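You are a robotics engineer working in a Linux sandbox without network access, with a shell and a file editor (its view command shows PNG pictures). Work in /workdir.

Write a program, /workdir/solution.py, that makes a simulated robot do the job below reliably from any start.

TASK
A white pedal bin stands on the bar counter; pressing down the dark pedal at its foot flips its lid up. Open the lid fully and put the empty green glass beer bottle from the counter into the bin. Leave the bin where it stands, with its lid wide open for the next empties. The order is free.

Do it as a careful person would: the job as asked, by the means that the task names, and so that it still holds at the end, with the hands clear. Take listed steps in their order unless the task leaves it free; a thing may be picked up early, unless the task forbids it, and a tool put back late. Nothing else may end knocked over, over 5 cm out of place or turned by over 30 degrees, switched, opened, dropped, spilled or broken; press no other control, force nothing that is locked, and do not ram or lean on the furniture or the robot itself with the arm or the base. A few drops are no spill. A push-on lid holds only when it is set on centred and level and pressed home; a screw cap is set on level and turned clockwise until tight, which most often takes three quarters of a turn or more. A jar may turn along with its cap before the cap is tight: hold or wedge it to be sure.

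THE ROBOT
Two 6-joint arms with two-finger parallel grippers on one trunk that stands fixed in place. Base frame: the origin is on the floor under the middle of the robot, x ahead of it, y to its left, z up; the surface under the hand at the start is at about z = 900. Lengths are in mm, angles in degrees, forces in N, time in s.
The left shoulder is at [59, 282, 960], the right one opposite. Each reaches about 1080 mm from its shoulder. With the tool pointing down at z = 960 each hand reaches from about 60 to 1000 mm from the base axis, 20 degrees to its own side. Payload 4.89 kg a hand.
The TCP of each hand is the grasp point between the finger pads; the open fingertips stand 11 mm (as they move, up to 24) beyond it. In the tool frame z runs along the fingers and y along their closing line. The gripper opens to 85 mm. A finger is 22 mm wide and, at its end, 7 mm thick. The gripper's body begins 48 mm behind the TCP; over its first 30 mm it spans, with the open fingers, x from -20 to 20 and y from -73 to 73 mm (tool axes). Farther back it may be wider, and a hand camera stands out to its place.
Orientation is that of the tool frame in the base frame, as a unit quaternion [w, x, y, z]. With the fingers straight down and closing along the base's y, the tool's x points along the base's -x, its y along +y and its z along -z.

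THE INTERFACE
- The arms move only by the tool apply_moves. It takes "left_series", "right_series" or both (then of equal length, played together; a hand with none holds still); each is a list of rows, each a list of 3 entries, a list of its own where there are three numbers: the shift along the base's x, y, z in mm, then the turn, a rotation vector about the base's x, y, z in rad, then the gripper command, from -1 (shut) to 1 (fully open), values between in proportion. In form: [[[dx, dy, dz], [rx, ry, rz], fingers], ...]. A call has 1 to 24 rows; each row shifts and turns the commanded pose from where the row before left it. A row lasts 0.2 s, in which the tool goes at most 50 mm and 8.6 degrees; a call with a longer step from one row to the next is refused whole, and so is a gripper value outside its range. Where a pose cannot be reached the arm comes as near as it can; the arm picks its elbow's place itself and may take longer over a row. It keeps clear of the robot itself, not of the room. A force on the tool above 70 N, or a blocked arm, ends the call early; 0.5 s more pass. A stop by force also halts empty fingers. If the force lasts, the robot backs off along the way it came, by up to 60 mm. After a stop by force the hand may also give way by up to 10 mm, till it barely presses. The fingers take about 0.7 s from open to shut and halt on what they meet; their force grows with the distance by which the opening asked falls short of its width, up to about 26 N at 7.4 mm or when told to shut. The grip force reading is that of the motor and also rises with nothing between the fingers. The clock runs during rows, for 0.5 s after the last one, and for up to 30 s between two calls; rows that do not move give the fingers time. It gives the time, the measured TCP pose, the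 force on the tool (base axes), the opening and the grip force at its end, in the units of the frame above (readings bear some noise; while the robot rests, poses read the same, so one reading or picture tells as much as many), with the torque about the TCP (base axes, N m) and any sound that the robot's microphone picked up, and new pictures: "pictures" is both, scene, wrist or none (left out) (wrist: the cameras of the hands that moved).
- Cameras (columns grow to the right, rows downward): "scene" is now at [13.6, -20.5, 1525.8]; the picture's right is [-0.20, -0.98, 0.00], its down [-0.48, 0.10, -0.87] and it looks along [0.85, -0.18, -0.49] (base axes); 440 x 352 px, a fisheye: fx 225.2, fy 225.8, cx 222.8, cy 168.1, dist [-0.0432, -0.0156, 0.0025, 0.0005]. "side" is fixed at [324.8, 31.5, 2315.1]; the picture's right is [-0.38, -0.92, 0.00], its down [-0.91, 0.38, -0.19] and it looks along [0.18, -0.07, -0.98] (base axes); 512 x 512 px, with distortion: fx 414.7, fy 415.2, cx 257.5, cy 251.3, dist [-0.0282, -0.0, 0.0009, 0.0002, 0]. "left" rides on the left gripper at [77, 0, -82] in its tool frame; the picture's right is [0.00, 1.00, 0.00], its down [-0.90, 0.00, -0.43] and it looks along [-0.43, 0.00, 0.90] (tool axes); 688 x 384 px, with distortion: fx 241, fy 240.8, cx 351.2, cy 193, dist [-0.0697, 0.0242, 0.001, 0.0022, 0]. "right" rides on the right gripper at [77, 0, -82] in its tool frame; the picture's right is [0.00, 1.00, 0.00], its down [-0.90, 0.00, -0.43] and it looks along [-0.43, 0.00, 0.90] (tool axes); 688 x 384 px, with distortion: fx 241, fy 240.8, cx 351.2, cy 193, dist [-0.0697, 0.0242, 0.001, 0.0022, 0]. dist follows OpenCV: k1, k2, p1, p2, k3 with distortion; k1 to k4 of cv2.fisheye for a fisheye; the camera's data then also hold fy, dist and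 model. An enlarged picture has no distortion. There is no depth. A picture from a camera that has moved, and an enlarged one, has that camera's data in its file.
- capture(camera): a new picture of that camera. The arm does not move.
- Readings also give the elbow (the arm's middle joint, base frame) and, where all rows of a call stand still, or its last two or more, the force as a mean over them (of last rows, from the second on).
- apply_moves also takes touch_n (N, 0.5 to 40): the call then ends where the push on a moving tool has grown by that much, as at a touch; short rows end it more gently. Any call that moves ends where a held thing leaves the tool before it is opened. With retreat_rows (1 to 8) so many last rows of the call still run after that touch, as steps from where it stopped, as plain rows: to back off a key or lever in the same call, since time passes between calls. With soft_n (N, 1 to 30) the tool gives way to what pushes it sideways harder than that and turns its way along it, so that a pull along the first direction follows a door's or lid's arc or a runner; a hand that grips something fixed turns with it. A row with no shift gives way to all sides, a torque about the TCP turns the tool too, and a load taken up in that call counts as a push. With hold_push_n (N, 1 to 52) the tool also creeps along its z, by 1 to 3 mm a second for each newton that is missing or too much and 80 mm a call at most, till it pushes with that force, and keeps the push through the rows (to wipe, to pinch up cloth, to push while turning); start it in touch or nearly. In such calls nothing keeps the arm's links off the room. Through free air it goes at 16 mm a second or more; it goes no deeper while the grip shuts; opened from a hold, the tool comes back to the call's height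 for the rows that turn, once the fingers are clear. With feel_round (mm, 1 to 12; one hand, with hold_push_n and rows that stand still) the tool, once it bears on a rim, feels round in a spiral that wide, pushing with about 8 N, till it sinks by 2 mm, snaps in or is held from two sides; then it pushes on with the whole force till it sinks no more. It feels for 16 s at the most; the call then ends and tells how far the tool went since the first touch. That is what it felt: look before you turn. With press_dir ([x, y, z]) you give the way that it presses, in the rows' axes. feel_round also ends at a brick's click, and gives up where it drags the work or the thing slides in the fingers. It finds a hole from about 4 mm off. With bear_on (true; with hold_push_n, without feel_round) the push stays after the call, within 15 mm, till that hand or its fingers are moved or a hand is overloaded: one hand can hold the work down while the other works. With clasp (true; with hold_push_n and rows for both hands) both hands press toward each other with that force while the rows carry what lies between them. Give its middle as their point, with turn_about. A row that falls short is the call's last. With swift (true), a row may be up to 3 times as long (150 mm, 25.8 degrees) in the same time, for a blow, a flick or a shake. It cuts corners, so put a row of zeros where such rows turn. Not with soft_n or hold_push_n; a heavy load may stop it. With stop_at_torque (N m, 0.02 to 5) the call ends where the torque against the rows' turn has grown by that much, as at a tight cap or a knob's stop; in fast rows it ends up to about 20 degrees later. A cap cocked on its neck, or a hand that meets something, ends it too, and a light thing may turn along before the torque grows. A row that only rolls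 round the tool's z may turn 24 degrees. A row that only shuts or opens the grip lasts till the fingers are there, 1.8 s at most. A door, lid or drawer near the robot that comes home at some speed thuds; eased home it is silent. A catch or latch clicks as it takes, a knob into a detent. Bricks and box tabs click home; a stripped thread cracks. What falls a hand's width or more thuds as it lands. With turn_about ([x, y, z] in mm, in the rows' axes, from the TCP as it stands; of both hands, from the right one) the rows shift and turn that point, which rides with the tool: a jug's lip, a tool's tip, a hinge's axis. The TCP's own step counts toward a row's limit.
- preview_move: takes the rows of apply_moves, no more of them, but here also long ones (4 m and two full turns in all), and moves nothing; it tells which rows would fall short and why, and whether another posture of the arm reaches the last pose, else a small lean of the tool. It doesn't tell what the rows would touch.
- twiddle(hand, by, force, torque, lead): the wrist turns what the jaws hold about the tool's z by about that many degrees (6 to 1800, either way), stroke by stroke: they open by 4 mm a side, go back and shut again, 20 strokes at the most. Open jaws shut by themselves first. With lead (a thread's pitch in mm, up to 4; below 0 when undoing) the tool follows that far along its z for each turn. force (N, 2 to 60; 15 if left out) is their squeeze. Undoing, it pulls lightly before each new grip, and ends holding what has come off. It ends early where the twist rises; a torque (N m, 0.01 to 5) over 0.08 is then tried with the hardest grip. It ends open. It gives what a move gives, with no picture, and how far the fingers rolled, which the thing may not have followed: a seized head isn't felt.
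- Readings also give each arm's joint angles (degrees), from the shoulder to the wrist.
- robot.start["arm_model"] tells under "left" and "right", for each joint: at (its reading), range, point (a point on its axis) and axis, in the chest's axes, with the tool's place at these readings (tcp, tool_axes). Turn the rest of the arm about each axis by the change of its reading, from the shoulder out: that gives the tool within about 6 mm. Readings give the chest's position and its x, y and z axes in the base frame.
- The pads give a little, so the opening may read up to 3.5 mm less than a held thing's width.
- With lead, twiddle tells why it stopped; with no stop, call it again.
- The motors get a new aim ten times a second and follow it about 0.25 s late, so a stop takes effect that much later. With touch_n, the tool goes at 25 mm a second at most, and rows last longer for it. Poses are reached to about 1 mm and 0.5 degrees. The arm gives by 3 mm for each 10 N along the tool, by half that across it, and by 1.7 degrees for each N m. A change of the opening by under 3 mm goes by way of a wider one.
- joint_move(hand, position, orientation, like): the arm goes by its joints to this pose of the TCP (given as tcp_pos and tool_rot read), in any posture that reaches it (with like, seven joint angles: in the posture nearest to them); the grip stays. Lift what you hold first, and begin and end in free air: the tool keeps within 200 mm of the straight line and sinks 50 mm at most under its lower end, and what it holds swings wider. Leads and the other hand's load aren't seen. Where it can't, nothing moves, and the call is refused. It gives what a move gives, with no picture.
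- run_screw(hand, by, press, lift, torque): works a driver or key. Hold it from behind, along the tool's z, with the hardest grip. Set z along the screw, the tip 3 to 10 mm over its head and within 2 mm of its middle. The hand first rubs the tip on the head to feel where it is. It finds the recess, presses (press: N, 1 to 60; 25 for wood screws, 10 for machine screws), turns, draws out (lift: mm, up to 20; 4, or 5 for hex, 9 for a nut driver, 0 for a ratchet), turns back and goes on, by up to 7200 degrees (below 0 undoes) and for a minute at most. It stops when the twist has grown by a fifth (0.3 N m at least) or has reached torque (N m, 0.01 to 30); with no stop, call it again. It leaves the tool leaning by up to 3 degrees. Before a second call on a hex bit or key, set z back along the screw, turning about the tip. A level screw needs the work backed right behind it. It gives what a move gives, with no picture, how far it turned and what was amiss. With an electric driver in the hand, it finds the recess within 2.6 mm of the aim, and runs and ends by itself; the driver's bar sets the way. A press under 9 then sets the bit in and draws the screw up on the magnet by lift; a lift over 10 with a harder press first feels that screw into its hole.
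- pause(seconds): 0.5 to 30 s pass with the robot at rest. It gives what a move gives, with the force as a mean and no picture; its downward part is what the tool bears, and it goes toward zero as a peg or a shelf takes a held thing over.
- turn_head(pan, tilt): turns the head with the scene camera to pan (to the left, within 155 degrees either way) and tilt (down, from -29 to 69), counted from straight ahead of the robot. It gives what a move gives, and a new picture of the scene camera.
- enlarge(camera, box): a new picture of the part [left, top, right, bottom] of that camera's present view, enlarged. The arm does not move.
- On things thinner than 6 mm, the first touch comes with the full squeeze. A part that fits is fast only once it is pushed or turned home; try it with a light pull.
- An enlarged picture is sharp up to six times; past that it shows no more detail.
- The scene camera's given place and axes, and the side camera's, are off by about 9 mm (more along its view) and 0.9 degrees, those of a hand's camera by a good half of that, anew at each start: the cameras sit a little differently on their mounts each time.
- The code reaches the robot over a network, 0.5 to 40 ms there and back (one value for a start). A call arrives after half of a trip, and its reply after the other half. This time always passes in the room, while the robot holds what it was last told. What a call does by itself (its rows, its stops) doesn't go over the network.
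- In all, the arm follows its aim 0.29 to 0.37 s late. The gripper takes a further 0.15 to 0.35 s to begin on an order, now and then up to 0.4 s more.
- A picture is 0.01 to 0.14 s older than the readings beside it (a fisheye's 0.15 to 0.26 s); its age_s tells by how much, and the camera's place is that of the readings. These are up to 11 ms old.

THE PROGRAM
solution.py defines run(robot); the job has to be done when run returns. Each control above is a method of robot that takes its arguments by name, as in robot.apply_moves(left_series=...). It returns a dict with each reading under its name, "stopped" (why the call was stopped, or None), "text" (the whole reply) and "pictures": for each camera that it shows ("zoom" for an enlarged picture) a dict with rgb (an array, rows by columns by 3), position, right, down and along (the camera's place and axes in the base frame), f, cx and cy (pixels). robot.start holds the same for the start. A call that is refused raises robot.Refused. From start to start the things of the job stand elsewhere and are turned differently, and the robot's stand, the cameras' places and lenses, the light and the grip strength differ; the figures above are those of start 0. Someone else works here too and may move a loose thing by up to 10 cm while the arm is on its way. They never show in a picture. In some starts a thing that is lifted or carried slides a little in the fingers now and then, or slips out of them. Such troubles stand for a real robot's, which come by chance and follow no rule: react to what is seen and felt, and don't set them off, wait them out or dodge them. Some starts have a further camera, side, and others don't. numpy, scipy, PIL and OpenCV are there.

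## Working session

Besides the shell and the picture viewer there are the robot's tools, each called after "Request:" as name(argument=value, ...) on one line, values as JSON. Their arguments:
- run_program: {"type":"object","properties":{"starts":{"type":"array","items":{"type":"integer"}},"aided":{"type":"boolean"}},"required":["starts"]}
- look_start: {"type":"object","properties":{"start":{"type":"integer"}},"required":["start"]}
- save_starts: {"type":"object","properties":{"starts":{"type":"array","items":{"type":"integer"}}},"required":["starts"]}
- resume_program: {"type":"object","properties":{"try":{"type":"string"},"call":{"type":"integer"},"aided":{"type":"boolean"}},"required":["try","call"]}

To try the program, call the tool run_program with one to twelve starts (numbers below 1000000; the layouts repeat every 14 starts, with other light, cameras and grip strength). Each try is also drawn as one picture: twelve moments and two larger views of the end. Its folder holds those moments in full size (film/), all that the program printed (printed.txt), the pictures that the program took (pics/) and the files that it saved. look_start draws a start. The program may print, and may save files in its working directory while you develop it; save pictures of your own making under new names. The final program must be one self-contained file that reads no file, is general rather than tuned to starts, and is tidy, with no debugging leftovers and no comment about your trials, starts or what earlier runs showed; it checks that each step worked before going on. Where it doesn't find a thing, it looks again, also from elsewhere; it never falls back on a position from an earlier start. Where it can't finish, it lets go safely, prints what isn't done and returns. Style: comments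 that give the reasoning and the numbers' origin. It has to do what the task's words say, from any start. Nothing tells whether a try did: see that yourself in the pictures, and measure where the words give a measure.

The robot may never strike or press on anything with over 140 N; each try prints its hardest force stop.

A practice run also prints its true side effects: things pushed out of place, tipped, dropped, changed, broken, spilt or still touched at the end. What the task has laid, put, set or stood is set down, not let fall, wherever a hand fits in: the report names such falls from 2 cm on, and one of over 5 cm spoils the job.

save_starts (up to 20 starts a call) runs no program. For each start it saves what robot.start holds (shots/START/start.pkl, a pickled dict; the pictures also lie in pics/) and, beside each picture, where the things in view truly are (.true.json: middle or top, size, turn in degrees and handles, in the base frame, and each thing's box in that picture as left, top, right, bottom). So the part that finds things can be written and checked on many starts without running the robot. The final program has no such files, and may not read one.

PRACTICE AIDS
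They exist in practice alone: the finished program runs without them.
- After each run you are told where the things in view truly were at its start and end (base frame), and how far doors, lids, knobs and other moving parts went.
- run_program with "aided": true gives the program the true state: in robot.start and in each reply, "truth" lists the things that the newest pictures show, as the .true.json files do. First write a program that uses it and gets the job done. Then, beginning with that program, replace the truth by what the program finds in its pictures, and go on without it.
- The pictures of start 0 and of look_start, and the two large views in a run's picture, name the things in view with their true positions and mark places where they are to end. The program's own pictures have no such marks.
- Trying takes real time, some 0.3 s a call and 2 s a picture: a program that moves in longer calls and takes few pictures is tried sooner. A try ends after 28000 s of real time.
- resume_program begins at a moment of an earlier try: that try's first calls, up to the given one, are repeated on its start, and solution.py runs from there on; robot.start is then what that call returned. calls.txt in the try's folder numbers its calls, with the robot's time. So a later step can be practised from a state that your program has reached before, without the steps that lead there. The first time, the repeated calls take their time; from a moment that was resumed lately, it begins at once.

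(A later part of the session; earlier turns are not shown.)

```bash
cd /workdir; sed -n 1,560p solution.py
```

```text
"""Open the pedal bin fully and stand the empty bottle in it.

The hands' cameras find the bin, its pedal and lid, the bottle and their tall neighbours by fitting each
thing's outline to the edges in several pictures. Every way is planned around these, and every contact is
felt for. After each step the robot looks again and takes the next step from what it sees.
Lengths are in mm, angles in degrees (joint angles in radians) and forces in N, in the base frame.
"""
from dataclasses import dataclass, replace

import cv2
import numpy as np
from scipy.optimize import minimize
from scipy.spatial.transform import Rotation, Slerp

UP = np.array([0.0, 0.0, 1.0])
HANDS = ('left', 'right')
OTHER = {'left': 'right', 'right': 'left'}

# From the robot's description: the counter's height, how far shut fingertips stand beyond the TCP, and
# the hand camera's place and axes (rows: right, down, along) in the tool frame.
COUNTER, FINGERTIP = 900.0, 24.0
CAMERA_AT = np.array([77.0, 0.0, -81.3])
CAMERA_AXES = np.array([[0, 1, 0], [-0.903, 0, -0.43], [-0.43, 0, 0.903]])

# The things' own sizes, as measured on them; where they stand is always taken from pictures.
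BIN_R, BIN_TOP, BIN_FLOOR = 125.0, 1245.0, 924.0
HINGE_Z, LID_R = 1249.0, 128.0
LID_RINGS = np.array([(0, 126), (12, 124), (22, 106)], float)   # height over the underside, radius
LID_BY_PEDAL, LID_OPEN = 68.0, 94.0                             # with the pedal down, and on its stop
SWING, ANY_LID = np.linspace(0, LID_OPEN, 32), (0, 35, LID_BY_PEDAL, LID_OPEN)
PEDAL_AT, PEDAL_TOP, PEDAL_TRAVEL = 151.0, 944.0, 30.0          # its middle from the bin's axis
LAMP_REACH, LAMP_BEND, LAMP_HEAD = 144.0, 297.0, 412.0          # pole to shade; heights of the arm's ends
SHADE = ((372.0, 39.5), (423.0, 15.0))                          # height and radius, below and above
CLUTTER = 72.0                                                  # the height of cups, bowls and tins

# The bottle is 228 high and 60 across. Gripped at 202, the pads cover the straight top of its neck, and the hand
# need only dip into the bin. It can slide by about 40 before it leaves the pads.
BOTTLE_R, NECK_GRIP, PLAY = 30.0, 202.0, 40.0
LAG = 20.0                                                      # by which the pads' friction holds it off the vertical
SLANTS = (-35, -25, -12, 0, 15, 30)                             # of the tool against the bottle

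# Where a planned way ends and the straight approach begins: over the pedal, off the lid, off the bin's
# wall, off the neck, over the bottle's place (above the clutter) and over the bin's floor (beyond PLAY).
HOVER, LID_OFF, PUSH_OFF, STAND_OFF, LIFT, SET_DOWN = 55.0, 45.0, 35.0, 85.0, 125.0, 46.0
MOST_SHIFT = 43.0                                               # of the bin: within the 5 cm of its place

# Openings of the fingers for the neck, which reads 26.4 or more where it is gripped. Asking for 7.4 less gives
# the rated force; asking for less still would only squeeze a slipping bottle out like a pip.
GRIP, RELEASE = 19.0, 48.0


class Stuck(Exception):
    """A step could not be done, or did not have its effect."""


def unit(v):
    return v / np.maximum(np.linalg.norm(v, axis=-1, keepdims=True), 1e-9)


def dot(a, b):
    return (a * b).sum(-1)


def heading(degrees):
    """The level unit vector(s) at this azimuth."""
    a = np.radians(degrees)
    return np.stack([np.cos(a), np.sin(a), 0 * a], -1)


def azimuth_of(v):
    return np.degrees(np.arctan2(v[..., 1], v[..., 0]))


def on_counter(x):
    """Points of the counter's top, from rows that begin with their x and y."""
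    return np.asarray(x, float)[..., :2] @ np.eye(2, 3) + COUNTER * UP


def grid(*axes):
    """All combinations of the given values, as flat arrays."""
    return [a.ravel() for a in np.meshgrid(*axes, indexing='ij')]


def tool_axes(azimuth, tilt, roll=0.0):
    """Axes (as columns) of a tool tilted from straight down toward an azimuth.

    At roll 0 the fingers close level and the camera is on the underside."""
    azimuth, tilt, roll = np.broadcast_arrays(azimuth, tilt, roll)
    level, tilt, roll = heading(azimuth), np.radians(tilt)[..., None], np.radians(roll)[..., None]
    z = np.sin(tilt) * level - np.cos(tilt) * UP
    x = -np.cos(tilt) * level - np.sin(tilt) * UP
    x = np.cos(roll) * x + np.sin(roll) * np.cross(z, x)
    return np.stack([x, np.cross(z, x), z], -1)


# ---------------------------------------------------------------- the arms

# Link lengths as in robot.start["arm_model"], whose third joint is a blank and
# is left out here. The right arm is the mirror image of the left one.
BASE = np.array([60.0, 420.0, 960.0])
UPPER, FORE, SIDE, WRIST, TOOL = 425.0, 392.0, 138.0, 100.0, 242.0
MIRROR = {'left': np.array([1.0, 1.0, 1.0]), 'right': np.array([1.0, -1.0, 1.0])}
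# Inside the joints' ranges, and away from the stretched elbow and the straight
# wrist, where the arm could not follow rows of tool poses. Swung outward by 30
# degrees, the shoulder's housing would reach the edge of the counter.
Q_LOW = np.radians([-24, -70, 11, -55, 18, -171])
Q_HIGH = np.radians([110, 100, 152, 250, 160, 171])
# Roughly how many mm the hand moves per radian of each joint: the planner's metric.
LEVER = np.array([700.0, 700.0, 500.0, 350.0, 300.0, 110.0])


def links(hand, q):
    """TCP, tool axes, elbow, wrist, and the two wrist directions for joint angles q."""
    q1, q2, q3, q4, q5, q6 = np.moveaxis(np.asarray(q, float), -1, 0)[..., None]
    out = heading(-np.degrees(q1[..., 0]))
    inward = np.cross(out, UP)
    elbow = BASE + UPPER * (np.sin(q2) * out + np.cos(q2) * UP)
    wrist = elbow + FORE * (np.sin(q2 + q3) * out + np.cos(q2 + q3) * UP)
    pitch = q2 + q3 - q4
    link = np.cos(pitch) * out - np.sin(pitch) * UP
    z = np.cos(q5) * inward - np.sin(q5) * (np.sin(pitch) * out + np.cos(pitch) * UP)
    x = np.sin(q6) * np.cross(z, link) - np.cos(q6) * link
    tcp = wrist + SIDE * inward + WRIST * link + TOOL * z
    tcp, x, z, elbow, wrist, inward, link = (v * MIRROR[hand] for v in (tcp, x, z, elbow, wrist, inward, link))
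    return tcp, np.stack([x, np.cross(z, x), z], -1), elbow, wrist, inward, link


def joints_for(hand, pos, rot):
    """Joint angles for tool poses, in the posture that the arm starts in; NaN out of reach."""
    x, z = rot[..., 0] * MIRROR[hand], rot[..., 2] * MIRROR[hand]
    w = pos * MIRROR[hand] - TOOL * z - BASE
    with np.errstate(invalid='ignore', divide='ignore'):
        q1 = np.arctan2(-w[..., 1], w[..., 0]) - np.arcsin(SIDE / np.hypot(w[..., 0], w[..., 1]))
        out = heading(-np.degrees(q1))
        q5 = np.arccos(np.clip(dot(z, np.cross(out, UP)), -1, 1))
        pitch = np.arctan2(-dot(z, out), -z[..., 2])
        link = np.cos(pitch)[..., None] * out - np.sin(pitch)[..., None] * UP
        r, h = dot(w - WRIST * link, out), (w - WRIST * link)[..., 2]
        q3 = np.arccos((r * r + h * h - UPPER ** 2 - FORE ** 2) / (2 * UPPER * FORE))
        q2 = np.arctan2(r, h) - np.arctan2(FORE * np.sin(q3), UPPER + FORE * np.cos(q3))
        q4 = (q2 + q3 - pitch + np.pi / 2) % (2 * np.pi) - np.pi / 2
        q6 = np.arctan2(dot(x, np.cross(z, link)), -dot(x, link))
    return np.stack([q1, q2, q3, q4, q5, q6], -1)


def in_range(q):
    return ((q >= Q_LOW) & (q <= Q_HIGH)).all(-1)


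def into_range(q):
    """The nearest posture in range. Shoulder and wrist make up for bending a stretched elbow, so the hand stays put."""
    bend = max(Q_LOW[2] - q[2], 0) * np.array([0, -FORE, UPPER + FORE, UPPER, 0, 0]) / (UPPER + FORE)
    return np.clip(q + bend, Q_LOW, Q_HIGH)


# For clearance an arm is a string of balls: first those of its links, then the hand's (fingers foremost),
# then those of a held bottle. The sizes are measured; the forearm takes up more room than its bare tube.
LINK_RADII = [56] * 2 + [64] * 3 + [61] * 7 + [43] * 5
TUBES = [0, 1, 6, 7, 8, 9, 10]
FINGERS, HELD = slice(17, 21), slice(35, None)
# Height and radius along the bottle; the first ball allows for its sliding down in the fingers.
BOTTLE_BALLS = np.array([(20 - PLAY, 33), (14, 33), (48, 32), (82, 32), (116, 32), (150, 24), (183, 17), (214, 17)])


def hand_balls(opening):
    """Rows of x, y, z and radius in the tool frame."""
    half = opening / 2
    fingers = [(half + 2, 10, 12), (half + 5, -10, 13), (half + 14, -32, 16), (33 + half / 2, -58, 20)]
    camera_and_box = [(80, 0, -102, 25), (55, 0, -114, 18), (-45, 0, -102, 27)]
    body = [(0, 0, -70, 26)] + [(0, 0, z, 42) for z in range(-110, -261, -30)]
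    return np.array([(0, s * y, z, r) for y, z, r in fingers for s in (-1, 1)] + camera_and_box + body, float)


def arm_balls(hand, q, tool):
    """Centres and radii of the arm's balls, with those of `tool` riding on its end."""
    tcp, rot, elbow, wrist, inward, link = links(hand, q)
    shoulder = BASE * MIRROR[hand]
    centres = [shoulder + t * (elbow - shoulder) + SIDE * inward for t in (0.4, 0.7)]
    centres += [elbow + s * inward for s in (20, 85, 150)]
    centres += [elbow + t * (wrist - elbow) + (10 - 25 * t) * inward for t in (0.2, 0.36, 0.5, 0.64, 0.77, 0.89, 1)]
    centres += [wrist + s * inward for s in (40, 85)]
    centres += [wrist + SIDE * inward + s * link for s in (-18, 20, 60)]
    riding = tcp[..., None, :] + tool[:, :3] @ np.swapaxes(rot, -1, -2)
    return np.concatenate([np.stack(centres, -2), riding], -2), np.r_[LINK_RADII, tool[:, 3]]


# ---------------------------------------------------------------- the room

def to_rod(p, a, b):
    """Distance of points from the segment a-b."""
    p, d = p - a, np.subtract(b, a, dtype=float)
    p = p - np.clip(p @ d / max(d @ d, 1e-9), 0, 1)[..., None] * d
    return np.sqrt(np.einsum('...i,...i', p, p))


def to_block(*excess):
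    """Signed distance from a block, given how far points stand out along each of its axes."""
    return np.sqrt(sum(np.maximum(e, 0) ** 2 for e in excess)) + np.minimum(np.maximum.reduce(excess), 0)


def to_balls(p, centres, radii):
    squared = dot(p, p)[..., None] - 2 * p @ centres.T + dot(centres, centres)
    return (np.sqrt(np.maximum(squared, 0)) - radii).min(-1)


@dataclass
class Room:
    """What has been seen of the room so far."""
    bin: np.ndarray = None       # foot of the bin's axis
    shifted: tuple = (0, 0, 0)   # how far the robot's own pushes have moved it
    facing: float = 0.0          # azimuth of the pedal
    lid: tuple = (0.0,)          # the lid's angle, or several that it may have
    pedal_top: float = PEDAL_TOP
    lamp: tuple = None           # the place on the counter under its shade, and the azimuth from its pole to there
    napkins: tuple = None        # their place on the counter and their azimuth
    clutter: float = CLUTTER     # the height up to which unknown things may stand about
    bottle: np.ndarray = None    # the middle of its base, where it stands
    fallen: tuple = None         # the middle of its base and its axis, where it lies

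    def on_bin(self, ahead, aside, z):
        """Points given along the pedal's direction, to its left and by their height."""
        parts = zip((ahead, aside, z - COUNTER), (heading(self.facing), heading(self.facing + 90), UP))
        return self.bin + sum(np.multiply.outer(amount, axis) for amount, axis in parts)

    def on_lid(self, angle, along, aside, above):
        """Points of the lid at an angle: from its hinge, sideways, and above its underside."""
        c, s = np.cos(np.radians(angle)), np.sin(np.radians(angle))
        return self.on_bin(along * c - above * s - BIN_R, aside, HINGE_Z + along * s + above * c)

    def lid_edge(self, *angles):
        """Points all round the lid's edge and on its dome, at each of these angles."""
        angle, around, ring = grid(angles, np.radians(np.arange(0, 360, 4)), np.arange(len(LID_RINGS)))
        above, radius = LID_RINGS[ring].T
        return self.on_lid(angle, BIN_R + radius * np.cos(around), radius * np.sin(around), above)

    def to_lamp(self, p):
        """Distance from the lamp: its foot, its pole, the arm that rises from that, and the conical shade."""
        if self.lamp is None:
            return np.full(p.shape[:-1], 999.0)
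        shade, facing = self.lamp
        foot = shade - LAMP_REACH * heading(facing)
        bend, height = foot + LAMP_BEND * UP, p[..., 2] - COUNTER
        flare = (SHADE[0][1] - SHADE[1][1]) / (SHADE[1][0] - SHADE[0][0])
        radial = np.linalg.norm((p - shade)[..., :2], axis=-1) - SHADE[0][1] + flare * (height - SHADE[0][0])
        cone = to_block(radial / np.hypot(1, flare), np.maximum(SHADE[0][0] - height, height - SHADE[1][0]))
        return np.minimum.reduce([to_rod(p, foot, bend) - 12, to_rod(p, bend, shade + LAMP_HEAD * UP) - 10,
                                  np.linalg.norm(p - foot + 40 * UP, axis=-1) - 75, cone])

    def distances(self, p):
        """Signed distances of points from each thing, by name."""
        x, y, z = np.moveaxis(p, -1, 0)
        # The booth, with room for the robot's stand to differ: the counter just before the robot's plate,
        # tent poles behind, a curtain on the left and a partition on the right.
        found = {'counter': to_block(z - COUNTER, 180 - x),
                 'booth': np.minimum.reduce([x + 160, 760 - y, to_block(x - 200, y + 610)]),
                 'head': np.minimum(to_rod(p, (-60, 0, 800), (-60, 0, 1500)) - 45,
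                                    to_rod(p, (-40, 0, 1550), (-40, 0, 1550)) - 160)}
        if self.bin is None:
            # Before the first look, anything may stand on the counter, up to the height of the lamp.
            return dict(found, unseen=to_block(z - COUNTER - SHADE[1][0], 300 - x))
        u, v = (p - self.bin) @ heading(self.facing), (p - self.bin) @ heading(self.facing + 90)
        # Behind the bin, only a hand's width more than its lid and pedal need is taken as free.
        found['wall'] = self.bin[0] + 270 - x
        found['bin'] = np.minimum(to_block(np.abs(np.hypot(u, v) - 121.5) - 4.5, z - BIN_TOP),
                                  to_block(np.abs(u + 113) - 24, np.abs(v) - 32, np.abs(z - 1234) - 20))
        found['pedal'] = to_block(np.abs(u - PEDAL_AT) - 25, np.abs(v) - 46, z - self.pedal_top)
        lid = []
        for angle in np.radians(self.lid):
            a = (u + BIN_R) * np.cos(angle) + (z - HINGE_Z) * np.sin(angle)
            b = (z - HINGE_Z) * np.cos(angle) - (u + BIN_R) * np.sin(angle)
            radial = np.hypot(a - BIN_R, v)
            lid += [to_block(radial - LID_R, np.abs(b - 6) - 8), to_block(radial - 75, np.abs(b - 16) - 3) - 14,
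                    to_block(np.abs(a - 259) - 13, np.abs(v) - 40, np.abs(b - 2) - 5)]
        found['lid'] = np.minimum.reduce(lid)
        found['lamp'] = self.to_lamp(p)
        # Low things are not looked for: they may stand anywhere but close round the bin and its pedal.
        found['clutter'] = to_block(z - COUNTER - self.clutter, 260 - x, 170 - np.hypot(u - u.clip(0, PEDAL_AT), v))
        if self.napkins is not None:
            place, facing = self.napkins
            found['napkins'] = to_block(np.abs((p - place) @ heading(facing)) - 77,
                                        np.abs((p - place) @ heading(facing + 90)) - 28, z - COUNTER - 129)
        if self.bottle is not None:
            found['bottle'] = np.minimum(to_rod(p, self.bottle + 16 * UP, self.bottle + 125 * UP) - 32,
                                         to_rod(p, self.bottle + 125 * UP, self.bottle + 216 * UP) - 15)
        return found


@dataclass
class Arm:
    """One arm in the room, for planning: how far it keeps from everything."""
    hand: str
    room: Room
    other: tuple                 # the balls of the other arm
    opening: float
    held: tuple = None           # base and axis of the bottle, in the tool frame

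    def gaps(self, q, touching=None):
        """Clearance of each ball; fingers and bottle are let near the things named in `touching`."""
        tool = hand_balls(self.opening)
        if self.held is not None:
            base, axis = self.held
            tool = np.vstack([tool, np.c_[base + BOTTLE_BALLS[:, :1] * axis, BOTTLE_BALLS[:, 1]]])
        p, radii = arm_balls(self.hand, q, tool)
        found = self.room.distances(p)
        for name in set(touching or ()) & set(found):
            found[name][..., FINGERS] = found[name][..., HELD] = np.inf
        gaps = np.minimum(np.minimum.reduce(list(found.values())), to_balls(p, *self.other) - 15)
        own = np.linalg.norm(p[..., FINGERS.start:, None, :] - p[..., None, TUBES, :], axis=-1).min(-1) - 36
        gaps[..., FINGERS.start:] = np.minimum(gaps[..., FINGERS.start:], own)
        return gaps - radii

    def strain(self, q):
        """How far a held bottle hangs off the vertical; 1 is the most allowed.

        The pads hold it well against rocking between them, but it soon swivels about their closing line."""
        if self.held is None:
            return np.zeros(np.shape(q)[:-1])
        up, axis = links(self.hand, q)[1][..., 2, :], self.held[1]
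        swivel = np.arctan2(up @ np.cross([0, 1, 0], axis), up @ axis)
        return np.hypot(np.degrees(swivel) / 22, np.degrees(np.arcsin(up[..., 1])) / 45)

    def clearance(self, q, touching=None):
        """The least gap at each posture; far below zero where that is not allowed."""
        allowed = in_range(q)
        allowed[allowed] = self.strain(q[allowed]) <= 1
        least = np.full(allowed.shape, -99.0)
        if allowed.any():
            least[allowed] = self.gaps(q[allowed], touching).min(-1)
        # A joint near the end of its range leaves as little play as a thing close by.
        return np.fmin(least, 14 + 2 * np.degrees(np.minimum(q - Q_LOW, Q_HIGH - q).min(-1)).clip(0))

    def clearance_along(self, places, rot, touching=None):
        """The least gap of each candidate orientation over several TCP places."""
        return np.min([self.clearance(joints_for(self.hand, p + 0 * rot[..., 2], rot), touching) for p in places], 0)


# ---------------------------------------------------------------- finding a way

def between(a, b):
    """Postures from a (left out) to b, about 15 mm apart."""
    steps = int(np.linalg.norm((b - a) * LEVER) / 15) + 1
    return a + np.linspace(0, 1, steps + 1)[1:, None] * (b - a)


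def resample(path, spacing):
    s = np.r_[0, np.cumsum(np.linalg.norm(np.diff(path, axis=0) * LEVER, axis=1) + 1e-9)]
    at = np.linspace(0, s[-1], max(int(s[-1] / spacing), 5))
    return np.stack([np.interp(at, s, joint) for joint in path.T], -1)


def search(hand, free, a, b, known, rng):
    """Some way from a to b through postures that are `free` (two random trees grown together), or None.

    `known` are postures of earlier routes, which lead the trees through passages found before."""
    if free(between(a, b)).all():
        return np.array([a, b])
    trees = [([a], [-1]), ([b], [-1])]

    def grow(tree, goal, most):
        nodes, parents = tree
        k = np.argmin((((np.array(nodes) - goal) * LEVER) ** 2).sum(1))
        line = between(nodes[k], goal)
        count = np.argmin(np.r_[free(line[:most]), False])
        for i in range((count - 1) % 4, count, 4):
            nodes.append(line[i])
            parents.append(k)
            k = len(nodes) - 1
        return count > 0, count == len(line)

    def branch(tree):
        k, way = len(tree[0]) - 1, []
        while k >= 0:
            way.append(tree[0][k])
            k = tree[1][k]
        return way

    for i in range(2000):
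        near, far = trees[i % 2], trees[1 - i % 2]
        if known and rng.random() < 0.3:
            goal = known[rng.integers(len(known))]
        else:
            # Free room is mostly overhead, so new goals are drawn from high nodes and a little above them.
            picks = np.array([near[0][k] for k in rng.integers(len(near[0]), size=rng.choice([1, 4, 12]))])
            pos, rot = links(hand, picks)[:2]
            k, scale = np.argmax(pos[:, 2]), rng.choice([0.3, 1.0, 2.0])
            turn = Rotation.from_rotvec(scale * rng.normal(0, 0.2, 3)).as_matrix()
            goal = joints_for(hand, pos[k] + scale * (rng.normal(0, 60, 3) + 40 * UP), turn @ rot[k])
            if not in_range(goal):
                goal = np.clip(picks[k] + scale * rng.normal(0, 70, 6) / LEVER, Q_LOW, Q_HIGH)
        if grow(near, goal, 16)[0] and grow(far, near[0][-1], 60)[1]:
            return np.array(branch(trees[0])[::-1] + branch(trees[1]))
    return None


def shorten(free, path):
    """The path without the detours that straight joint moves can cut."""
    kept, i = [path[0]], 0
    while i < len(path) - 1:
        j = len(path) - 1
        while j > i + 1 and not free(between(path[i], path[j])).all():
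            j -= max(1, (j - i) // 4)
        kept.append(path[j])
        i = j
    return np.array(kept)


def relax(arm, path):
    """The path as a rubber band, pushed off whatever is nearer than 50 mm."""
    band = resample(path, 30) * LEVER
    probes = np.vstack([np.zeros(6), 0.5 * np.eye(6)])

    def energy(x):
        band[1:-1] = x.reshape(-1, 6)
        q = (band[1:-1, None] + probes) / LEVER
        push = (np.maximum(50 - arm.gaps(q), 0) ** 3).sum(-1) / 40 + 400 * arm.strain(q) ** 4
        stretch = np.diff(band, axis=0)
        slope = (push[:, 1:] - push[:, :1]) / 0.5 - 2 * np.diff(stretch, axis=0)
        return push[:, 0].sum() + (stretch ** 2).sum(), slope.ravel()

    bounds = np.tile(np.c_[Q_LOW * LEVER + 1, Q_HIGH * LEVER - 1], (len(band) - 2, 1))
    best = minimize(energy, band[1:-1].flatten(), jac=True, method='L-BFGS-B', bounds=bounds, options={'maxiter': 70})
    band[1:-1] = best.x.reshape(-1, 6)
    return band / LEVER


def route(arm, a, b, known, rng):
    """A smooth way between two postures that is as clear as can be found, or None."""
    ends = np.array([into_range(a), into_range(b)])
    at_ends = arm.clearance(ends)
    if at_ends.min() < -20:
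        return None

    def spare(q, margin):
        """Clearance beyond the margin; close to an end that has less, less is asked."""
        funnel = at_ends - 3 + 0.06 * np.linalg.norm((q[:, None] - ends) * LEVER, axis=-1)
        return arm.clearance(q) - np.minimum(margin, funnel.min(1))

    for margin in (16, 7):
        def free(q):
            return spare(q, margin) >= 0

        path = search(arm.hand, free, *ends, known, rng)
        if path is not None:
            path = shorten(free, path)
            smooth = relax(arm, path)
            path = smooth if spare(resample(smooth, 10), margin).min() > -3 else path
            known.extend(resample(path, 50))
            return path
    return None


def best_choices(judge, low, high, rng):
    """Good and mutually different parameter sets within bounds, best first, as (score, parameters).

    `judge` scores many sets at once. The best of a random draw are bred in ever narrower rounds."""
    low, span = np.array(low, float), np.subtract(high, low)
    x = rng.random((4000, len(low)))
    score = judge(*(low + x * span).T)
    for spread in (0.08, 0.05, 0.03, 0.015, 0):
        kept = []
        for k in np.argsort(-score)[:600]:
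            if len(kept) < 10 and (not kept or np.abs(x[kept] - x[k]).max(1).min() > 0.2):
                kept.append(k)
        x, score = x[kept], score[kept]
        if spread:
            young = np.clip(np.repeat(x, 70, 0) + rng.normal(0, spread, (70 * len(x), len(low))), 0, 1)
            x, score = np.vstack([x, young]), np.r_[score, judge(*(low + young * span).T)]
    return [(s, low + row * span) for s, row in zip(score, x)]


def pedal_poses(arm, rng):
    """Ways to press the pedal with shut fingers, as (score, TCP at the first touch, axes)."""
    pressed = replace(arm, room=replace(arm.room, lid=ANY_LID[:3], pedal_top=PEDAL_TOP - PEDAL_TRAVEL))

    def pose(azimuth, tilt, roll, ahead, aside):
        rot = tool_axes(azimuth, tilt, roll)
        return arm.room.on_bin(ahead, aside, PEDAL_TOP + 7) - FINGERTIP * rot[..., 2], rot

    def judge(*choice):
        tcp, rot = pose(*choice)
        gap = np.minimum(arm.clearance_along([tcp, tcp + HOVER * UP], rot, ['pedal']),
                         pressed.clearance_along([tcp - PEDAL_TRAVEL * UP], rot, ['pedal', 'counter']))
        # Given room enough, a steep hand on the pedal's middle is best.
        return np.minimum(gap, 25) - 0.08 * (choice[1] - 20) - 0.1 * np.abs(choice[4]) - 0.3 * (choice[3] - 154)

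    found = best_choices(judge, (-180, 10, -180, 154, -30), (180, 60, 180, 164, 30), rng)
    return [(score, *pose(*choice)) for score, choice in found if score > 0]


def lid_poses(arm, start, rng):
    """Ways to ease the lid over with a fingertip on its underside, as (score, spot on the lid, axes)."""
    def pose(azimuth, tilt, roll, radius, around):
        spot = BIN_R + radius * np.cos(np.radians(around)), radius * np.sin(np.radians(around))
        return spot, tool_axes(azimuth, tilt, roll)

    def judge(*choice):
        (along, aside), rot = pose(*choice)
        gaps = [replace(arm, room=replace(arm.room, lid=(angle,))).clearance_along(
            [arm.room.on_lid(angle, along, aside, above) - FINGERTIP * rot[..., 2]], rot, touching)
            for angle, above, touching in [(start, -LID_OFF, [])] + [(a, -10, ['lid']) for a in np.linspace(start, LID_OPEN + 3, 4)]]
        # Far from the hinge the push is lightest and tells the lid's angle best.
        return np.minimum(np.min(gaps, 0), 25) - 0.03 * np.maximum(200 - along, 0) - 0.03 * np.abs(aside)

    found = best_choices(judge, (-180, 20, -180, 0, -120), (180, 110, 180, 108, 120), rng)
    return [(score, *pose(*choice)) for score, choice in found if score > 0]


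def shifts_near(room, wish, angles, margin):
    """Shifts of the bin, nearest to `wish` first, that leave its lid at these angles `margin` off the lamp.

    They differ in direction by 10 degrees or more, since a hand may have room to push only some ways."""
    shifts = np.stack(grid(*[np.arange(-50, 51, 2.0)] * 2, [0]), -1)
    shifts = shifts[np.linalg.norm(shifts, axis=1) <= MOST_SHIFT] - room.shifted

    def lamp_gaps(lid, moves):
        edge = room.lid_edge(*lid)
        edge = edge[room.to_lamp(edge) < 2 * MOST_SHIFT]
        return np.array([room.to_lamp(edge + move).min(initial=99) for move in moves])

    shifts = shifts[lamp_gaps(angles, shifts) >= margin]
    for share in (0.33, 0.67):
        shifts = shifts[lamp_gaps(room.lid, share * shifts) >= min(lamp_gaps(room.lid, [0])[0] - 1, 1)]
    if not len(shifts):
        raise Stuck('there is no room for the lid near the place of the bin')
    around = np.radians(np.arange(0, 360, 5))
    foot = np.vstack([room.on_bin(BIN_R * np.cos(around), BIN_R * np.sin(around), COUNTER + 30),
                      room.on_bin(np.full(5, 175.0), np.linspace(-45, 45, 5), COUNTER + 30)])
    found = room.distances(foot + shifts[:, None])
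    gap = np.minimum.reduce([found[name] for name in ('lamp', 'bottle', 'napkins') if name in found]).min(-1)
    # Its foot should keep off its neighbours, and off the counter's far edge.
    cost = np.linalg.norm(shifts - wish, axis=1) + 1.5 * np.maximum(4 - gap, 0) + 0.2 * (shifts - wish)[:, 0].clip(0)
    kept = []
    for shift in shifts[np.argsort(cost)]:
        if len(kept) < 6 and all(unit(shift) @ unit(other) < np.cos(np.radians(10)) for other in kept):
            kept.append(shift)
    return kept


def push_poses(arm, shift, rng):
    """Ways to slide the bin by `shift` with shut fingers, as (score, TCP at the first touch, axes).

    The push aims at the bin's axis, so that it does not turn, and is low, so that it does not tip."""
    way, moved = unit(shift), replace(arm, room=replace(arm.room, bin=arm.room.bin + shift))

    def pose(swing, tilt, roll, height):
        rot = tool_axes(azimuth_of(way) + swing, tilt, roll)
        return arm.room.bin - (BIN_R + 5) * way + np.multiply.outer(height, UP) - FINGERTIP * rot[..., 2], rot

    def judge(*choice):
        tcp, rot = pose(*choice)
        gap = np.minimum.reduce([arm.clearance_along([tcp - PUSH_OFF * way], rot),
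                                 arm.clearance_along([tcp], rot, ['bin']),
                                 moved.clearance_along([tcp + shift], rot, ['bin'])])
        # Only the tips may touch, so the fingers must point at the wall by 30 degrees or more.
        return np.where(rot[..., 2] @ way > 0.5, np.minimum(gap, 22) - 0.04 * (choice[3] - 70), -99)

    found = best_choices(judge, (-60, 30, -180, 70), (60, 95, 180, 190), rng)
    return [(score, *pose(*choice)) for score, choice in found if score > 3]
```

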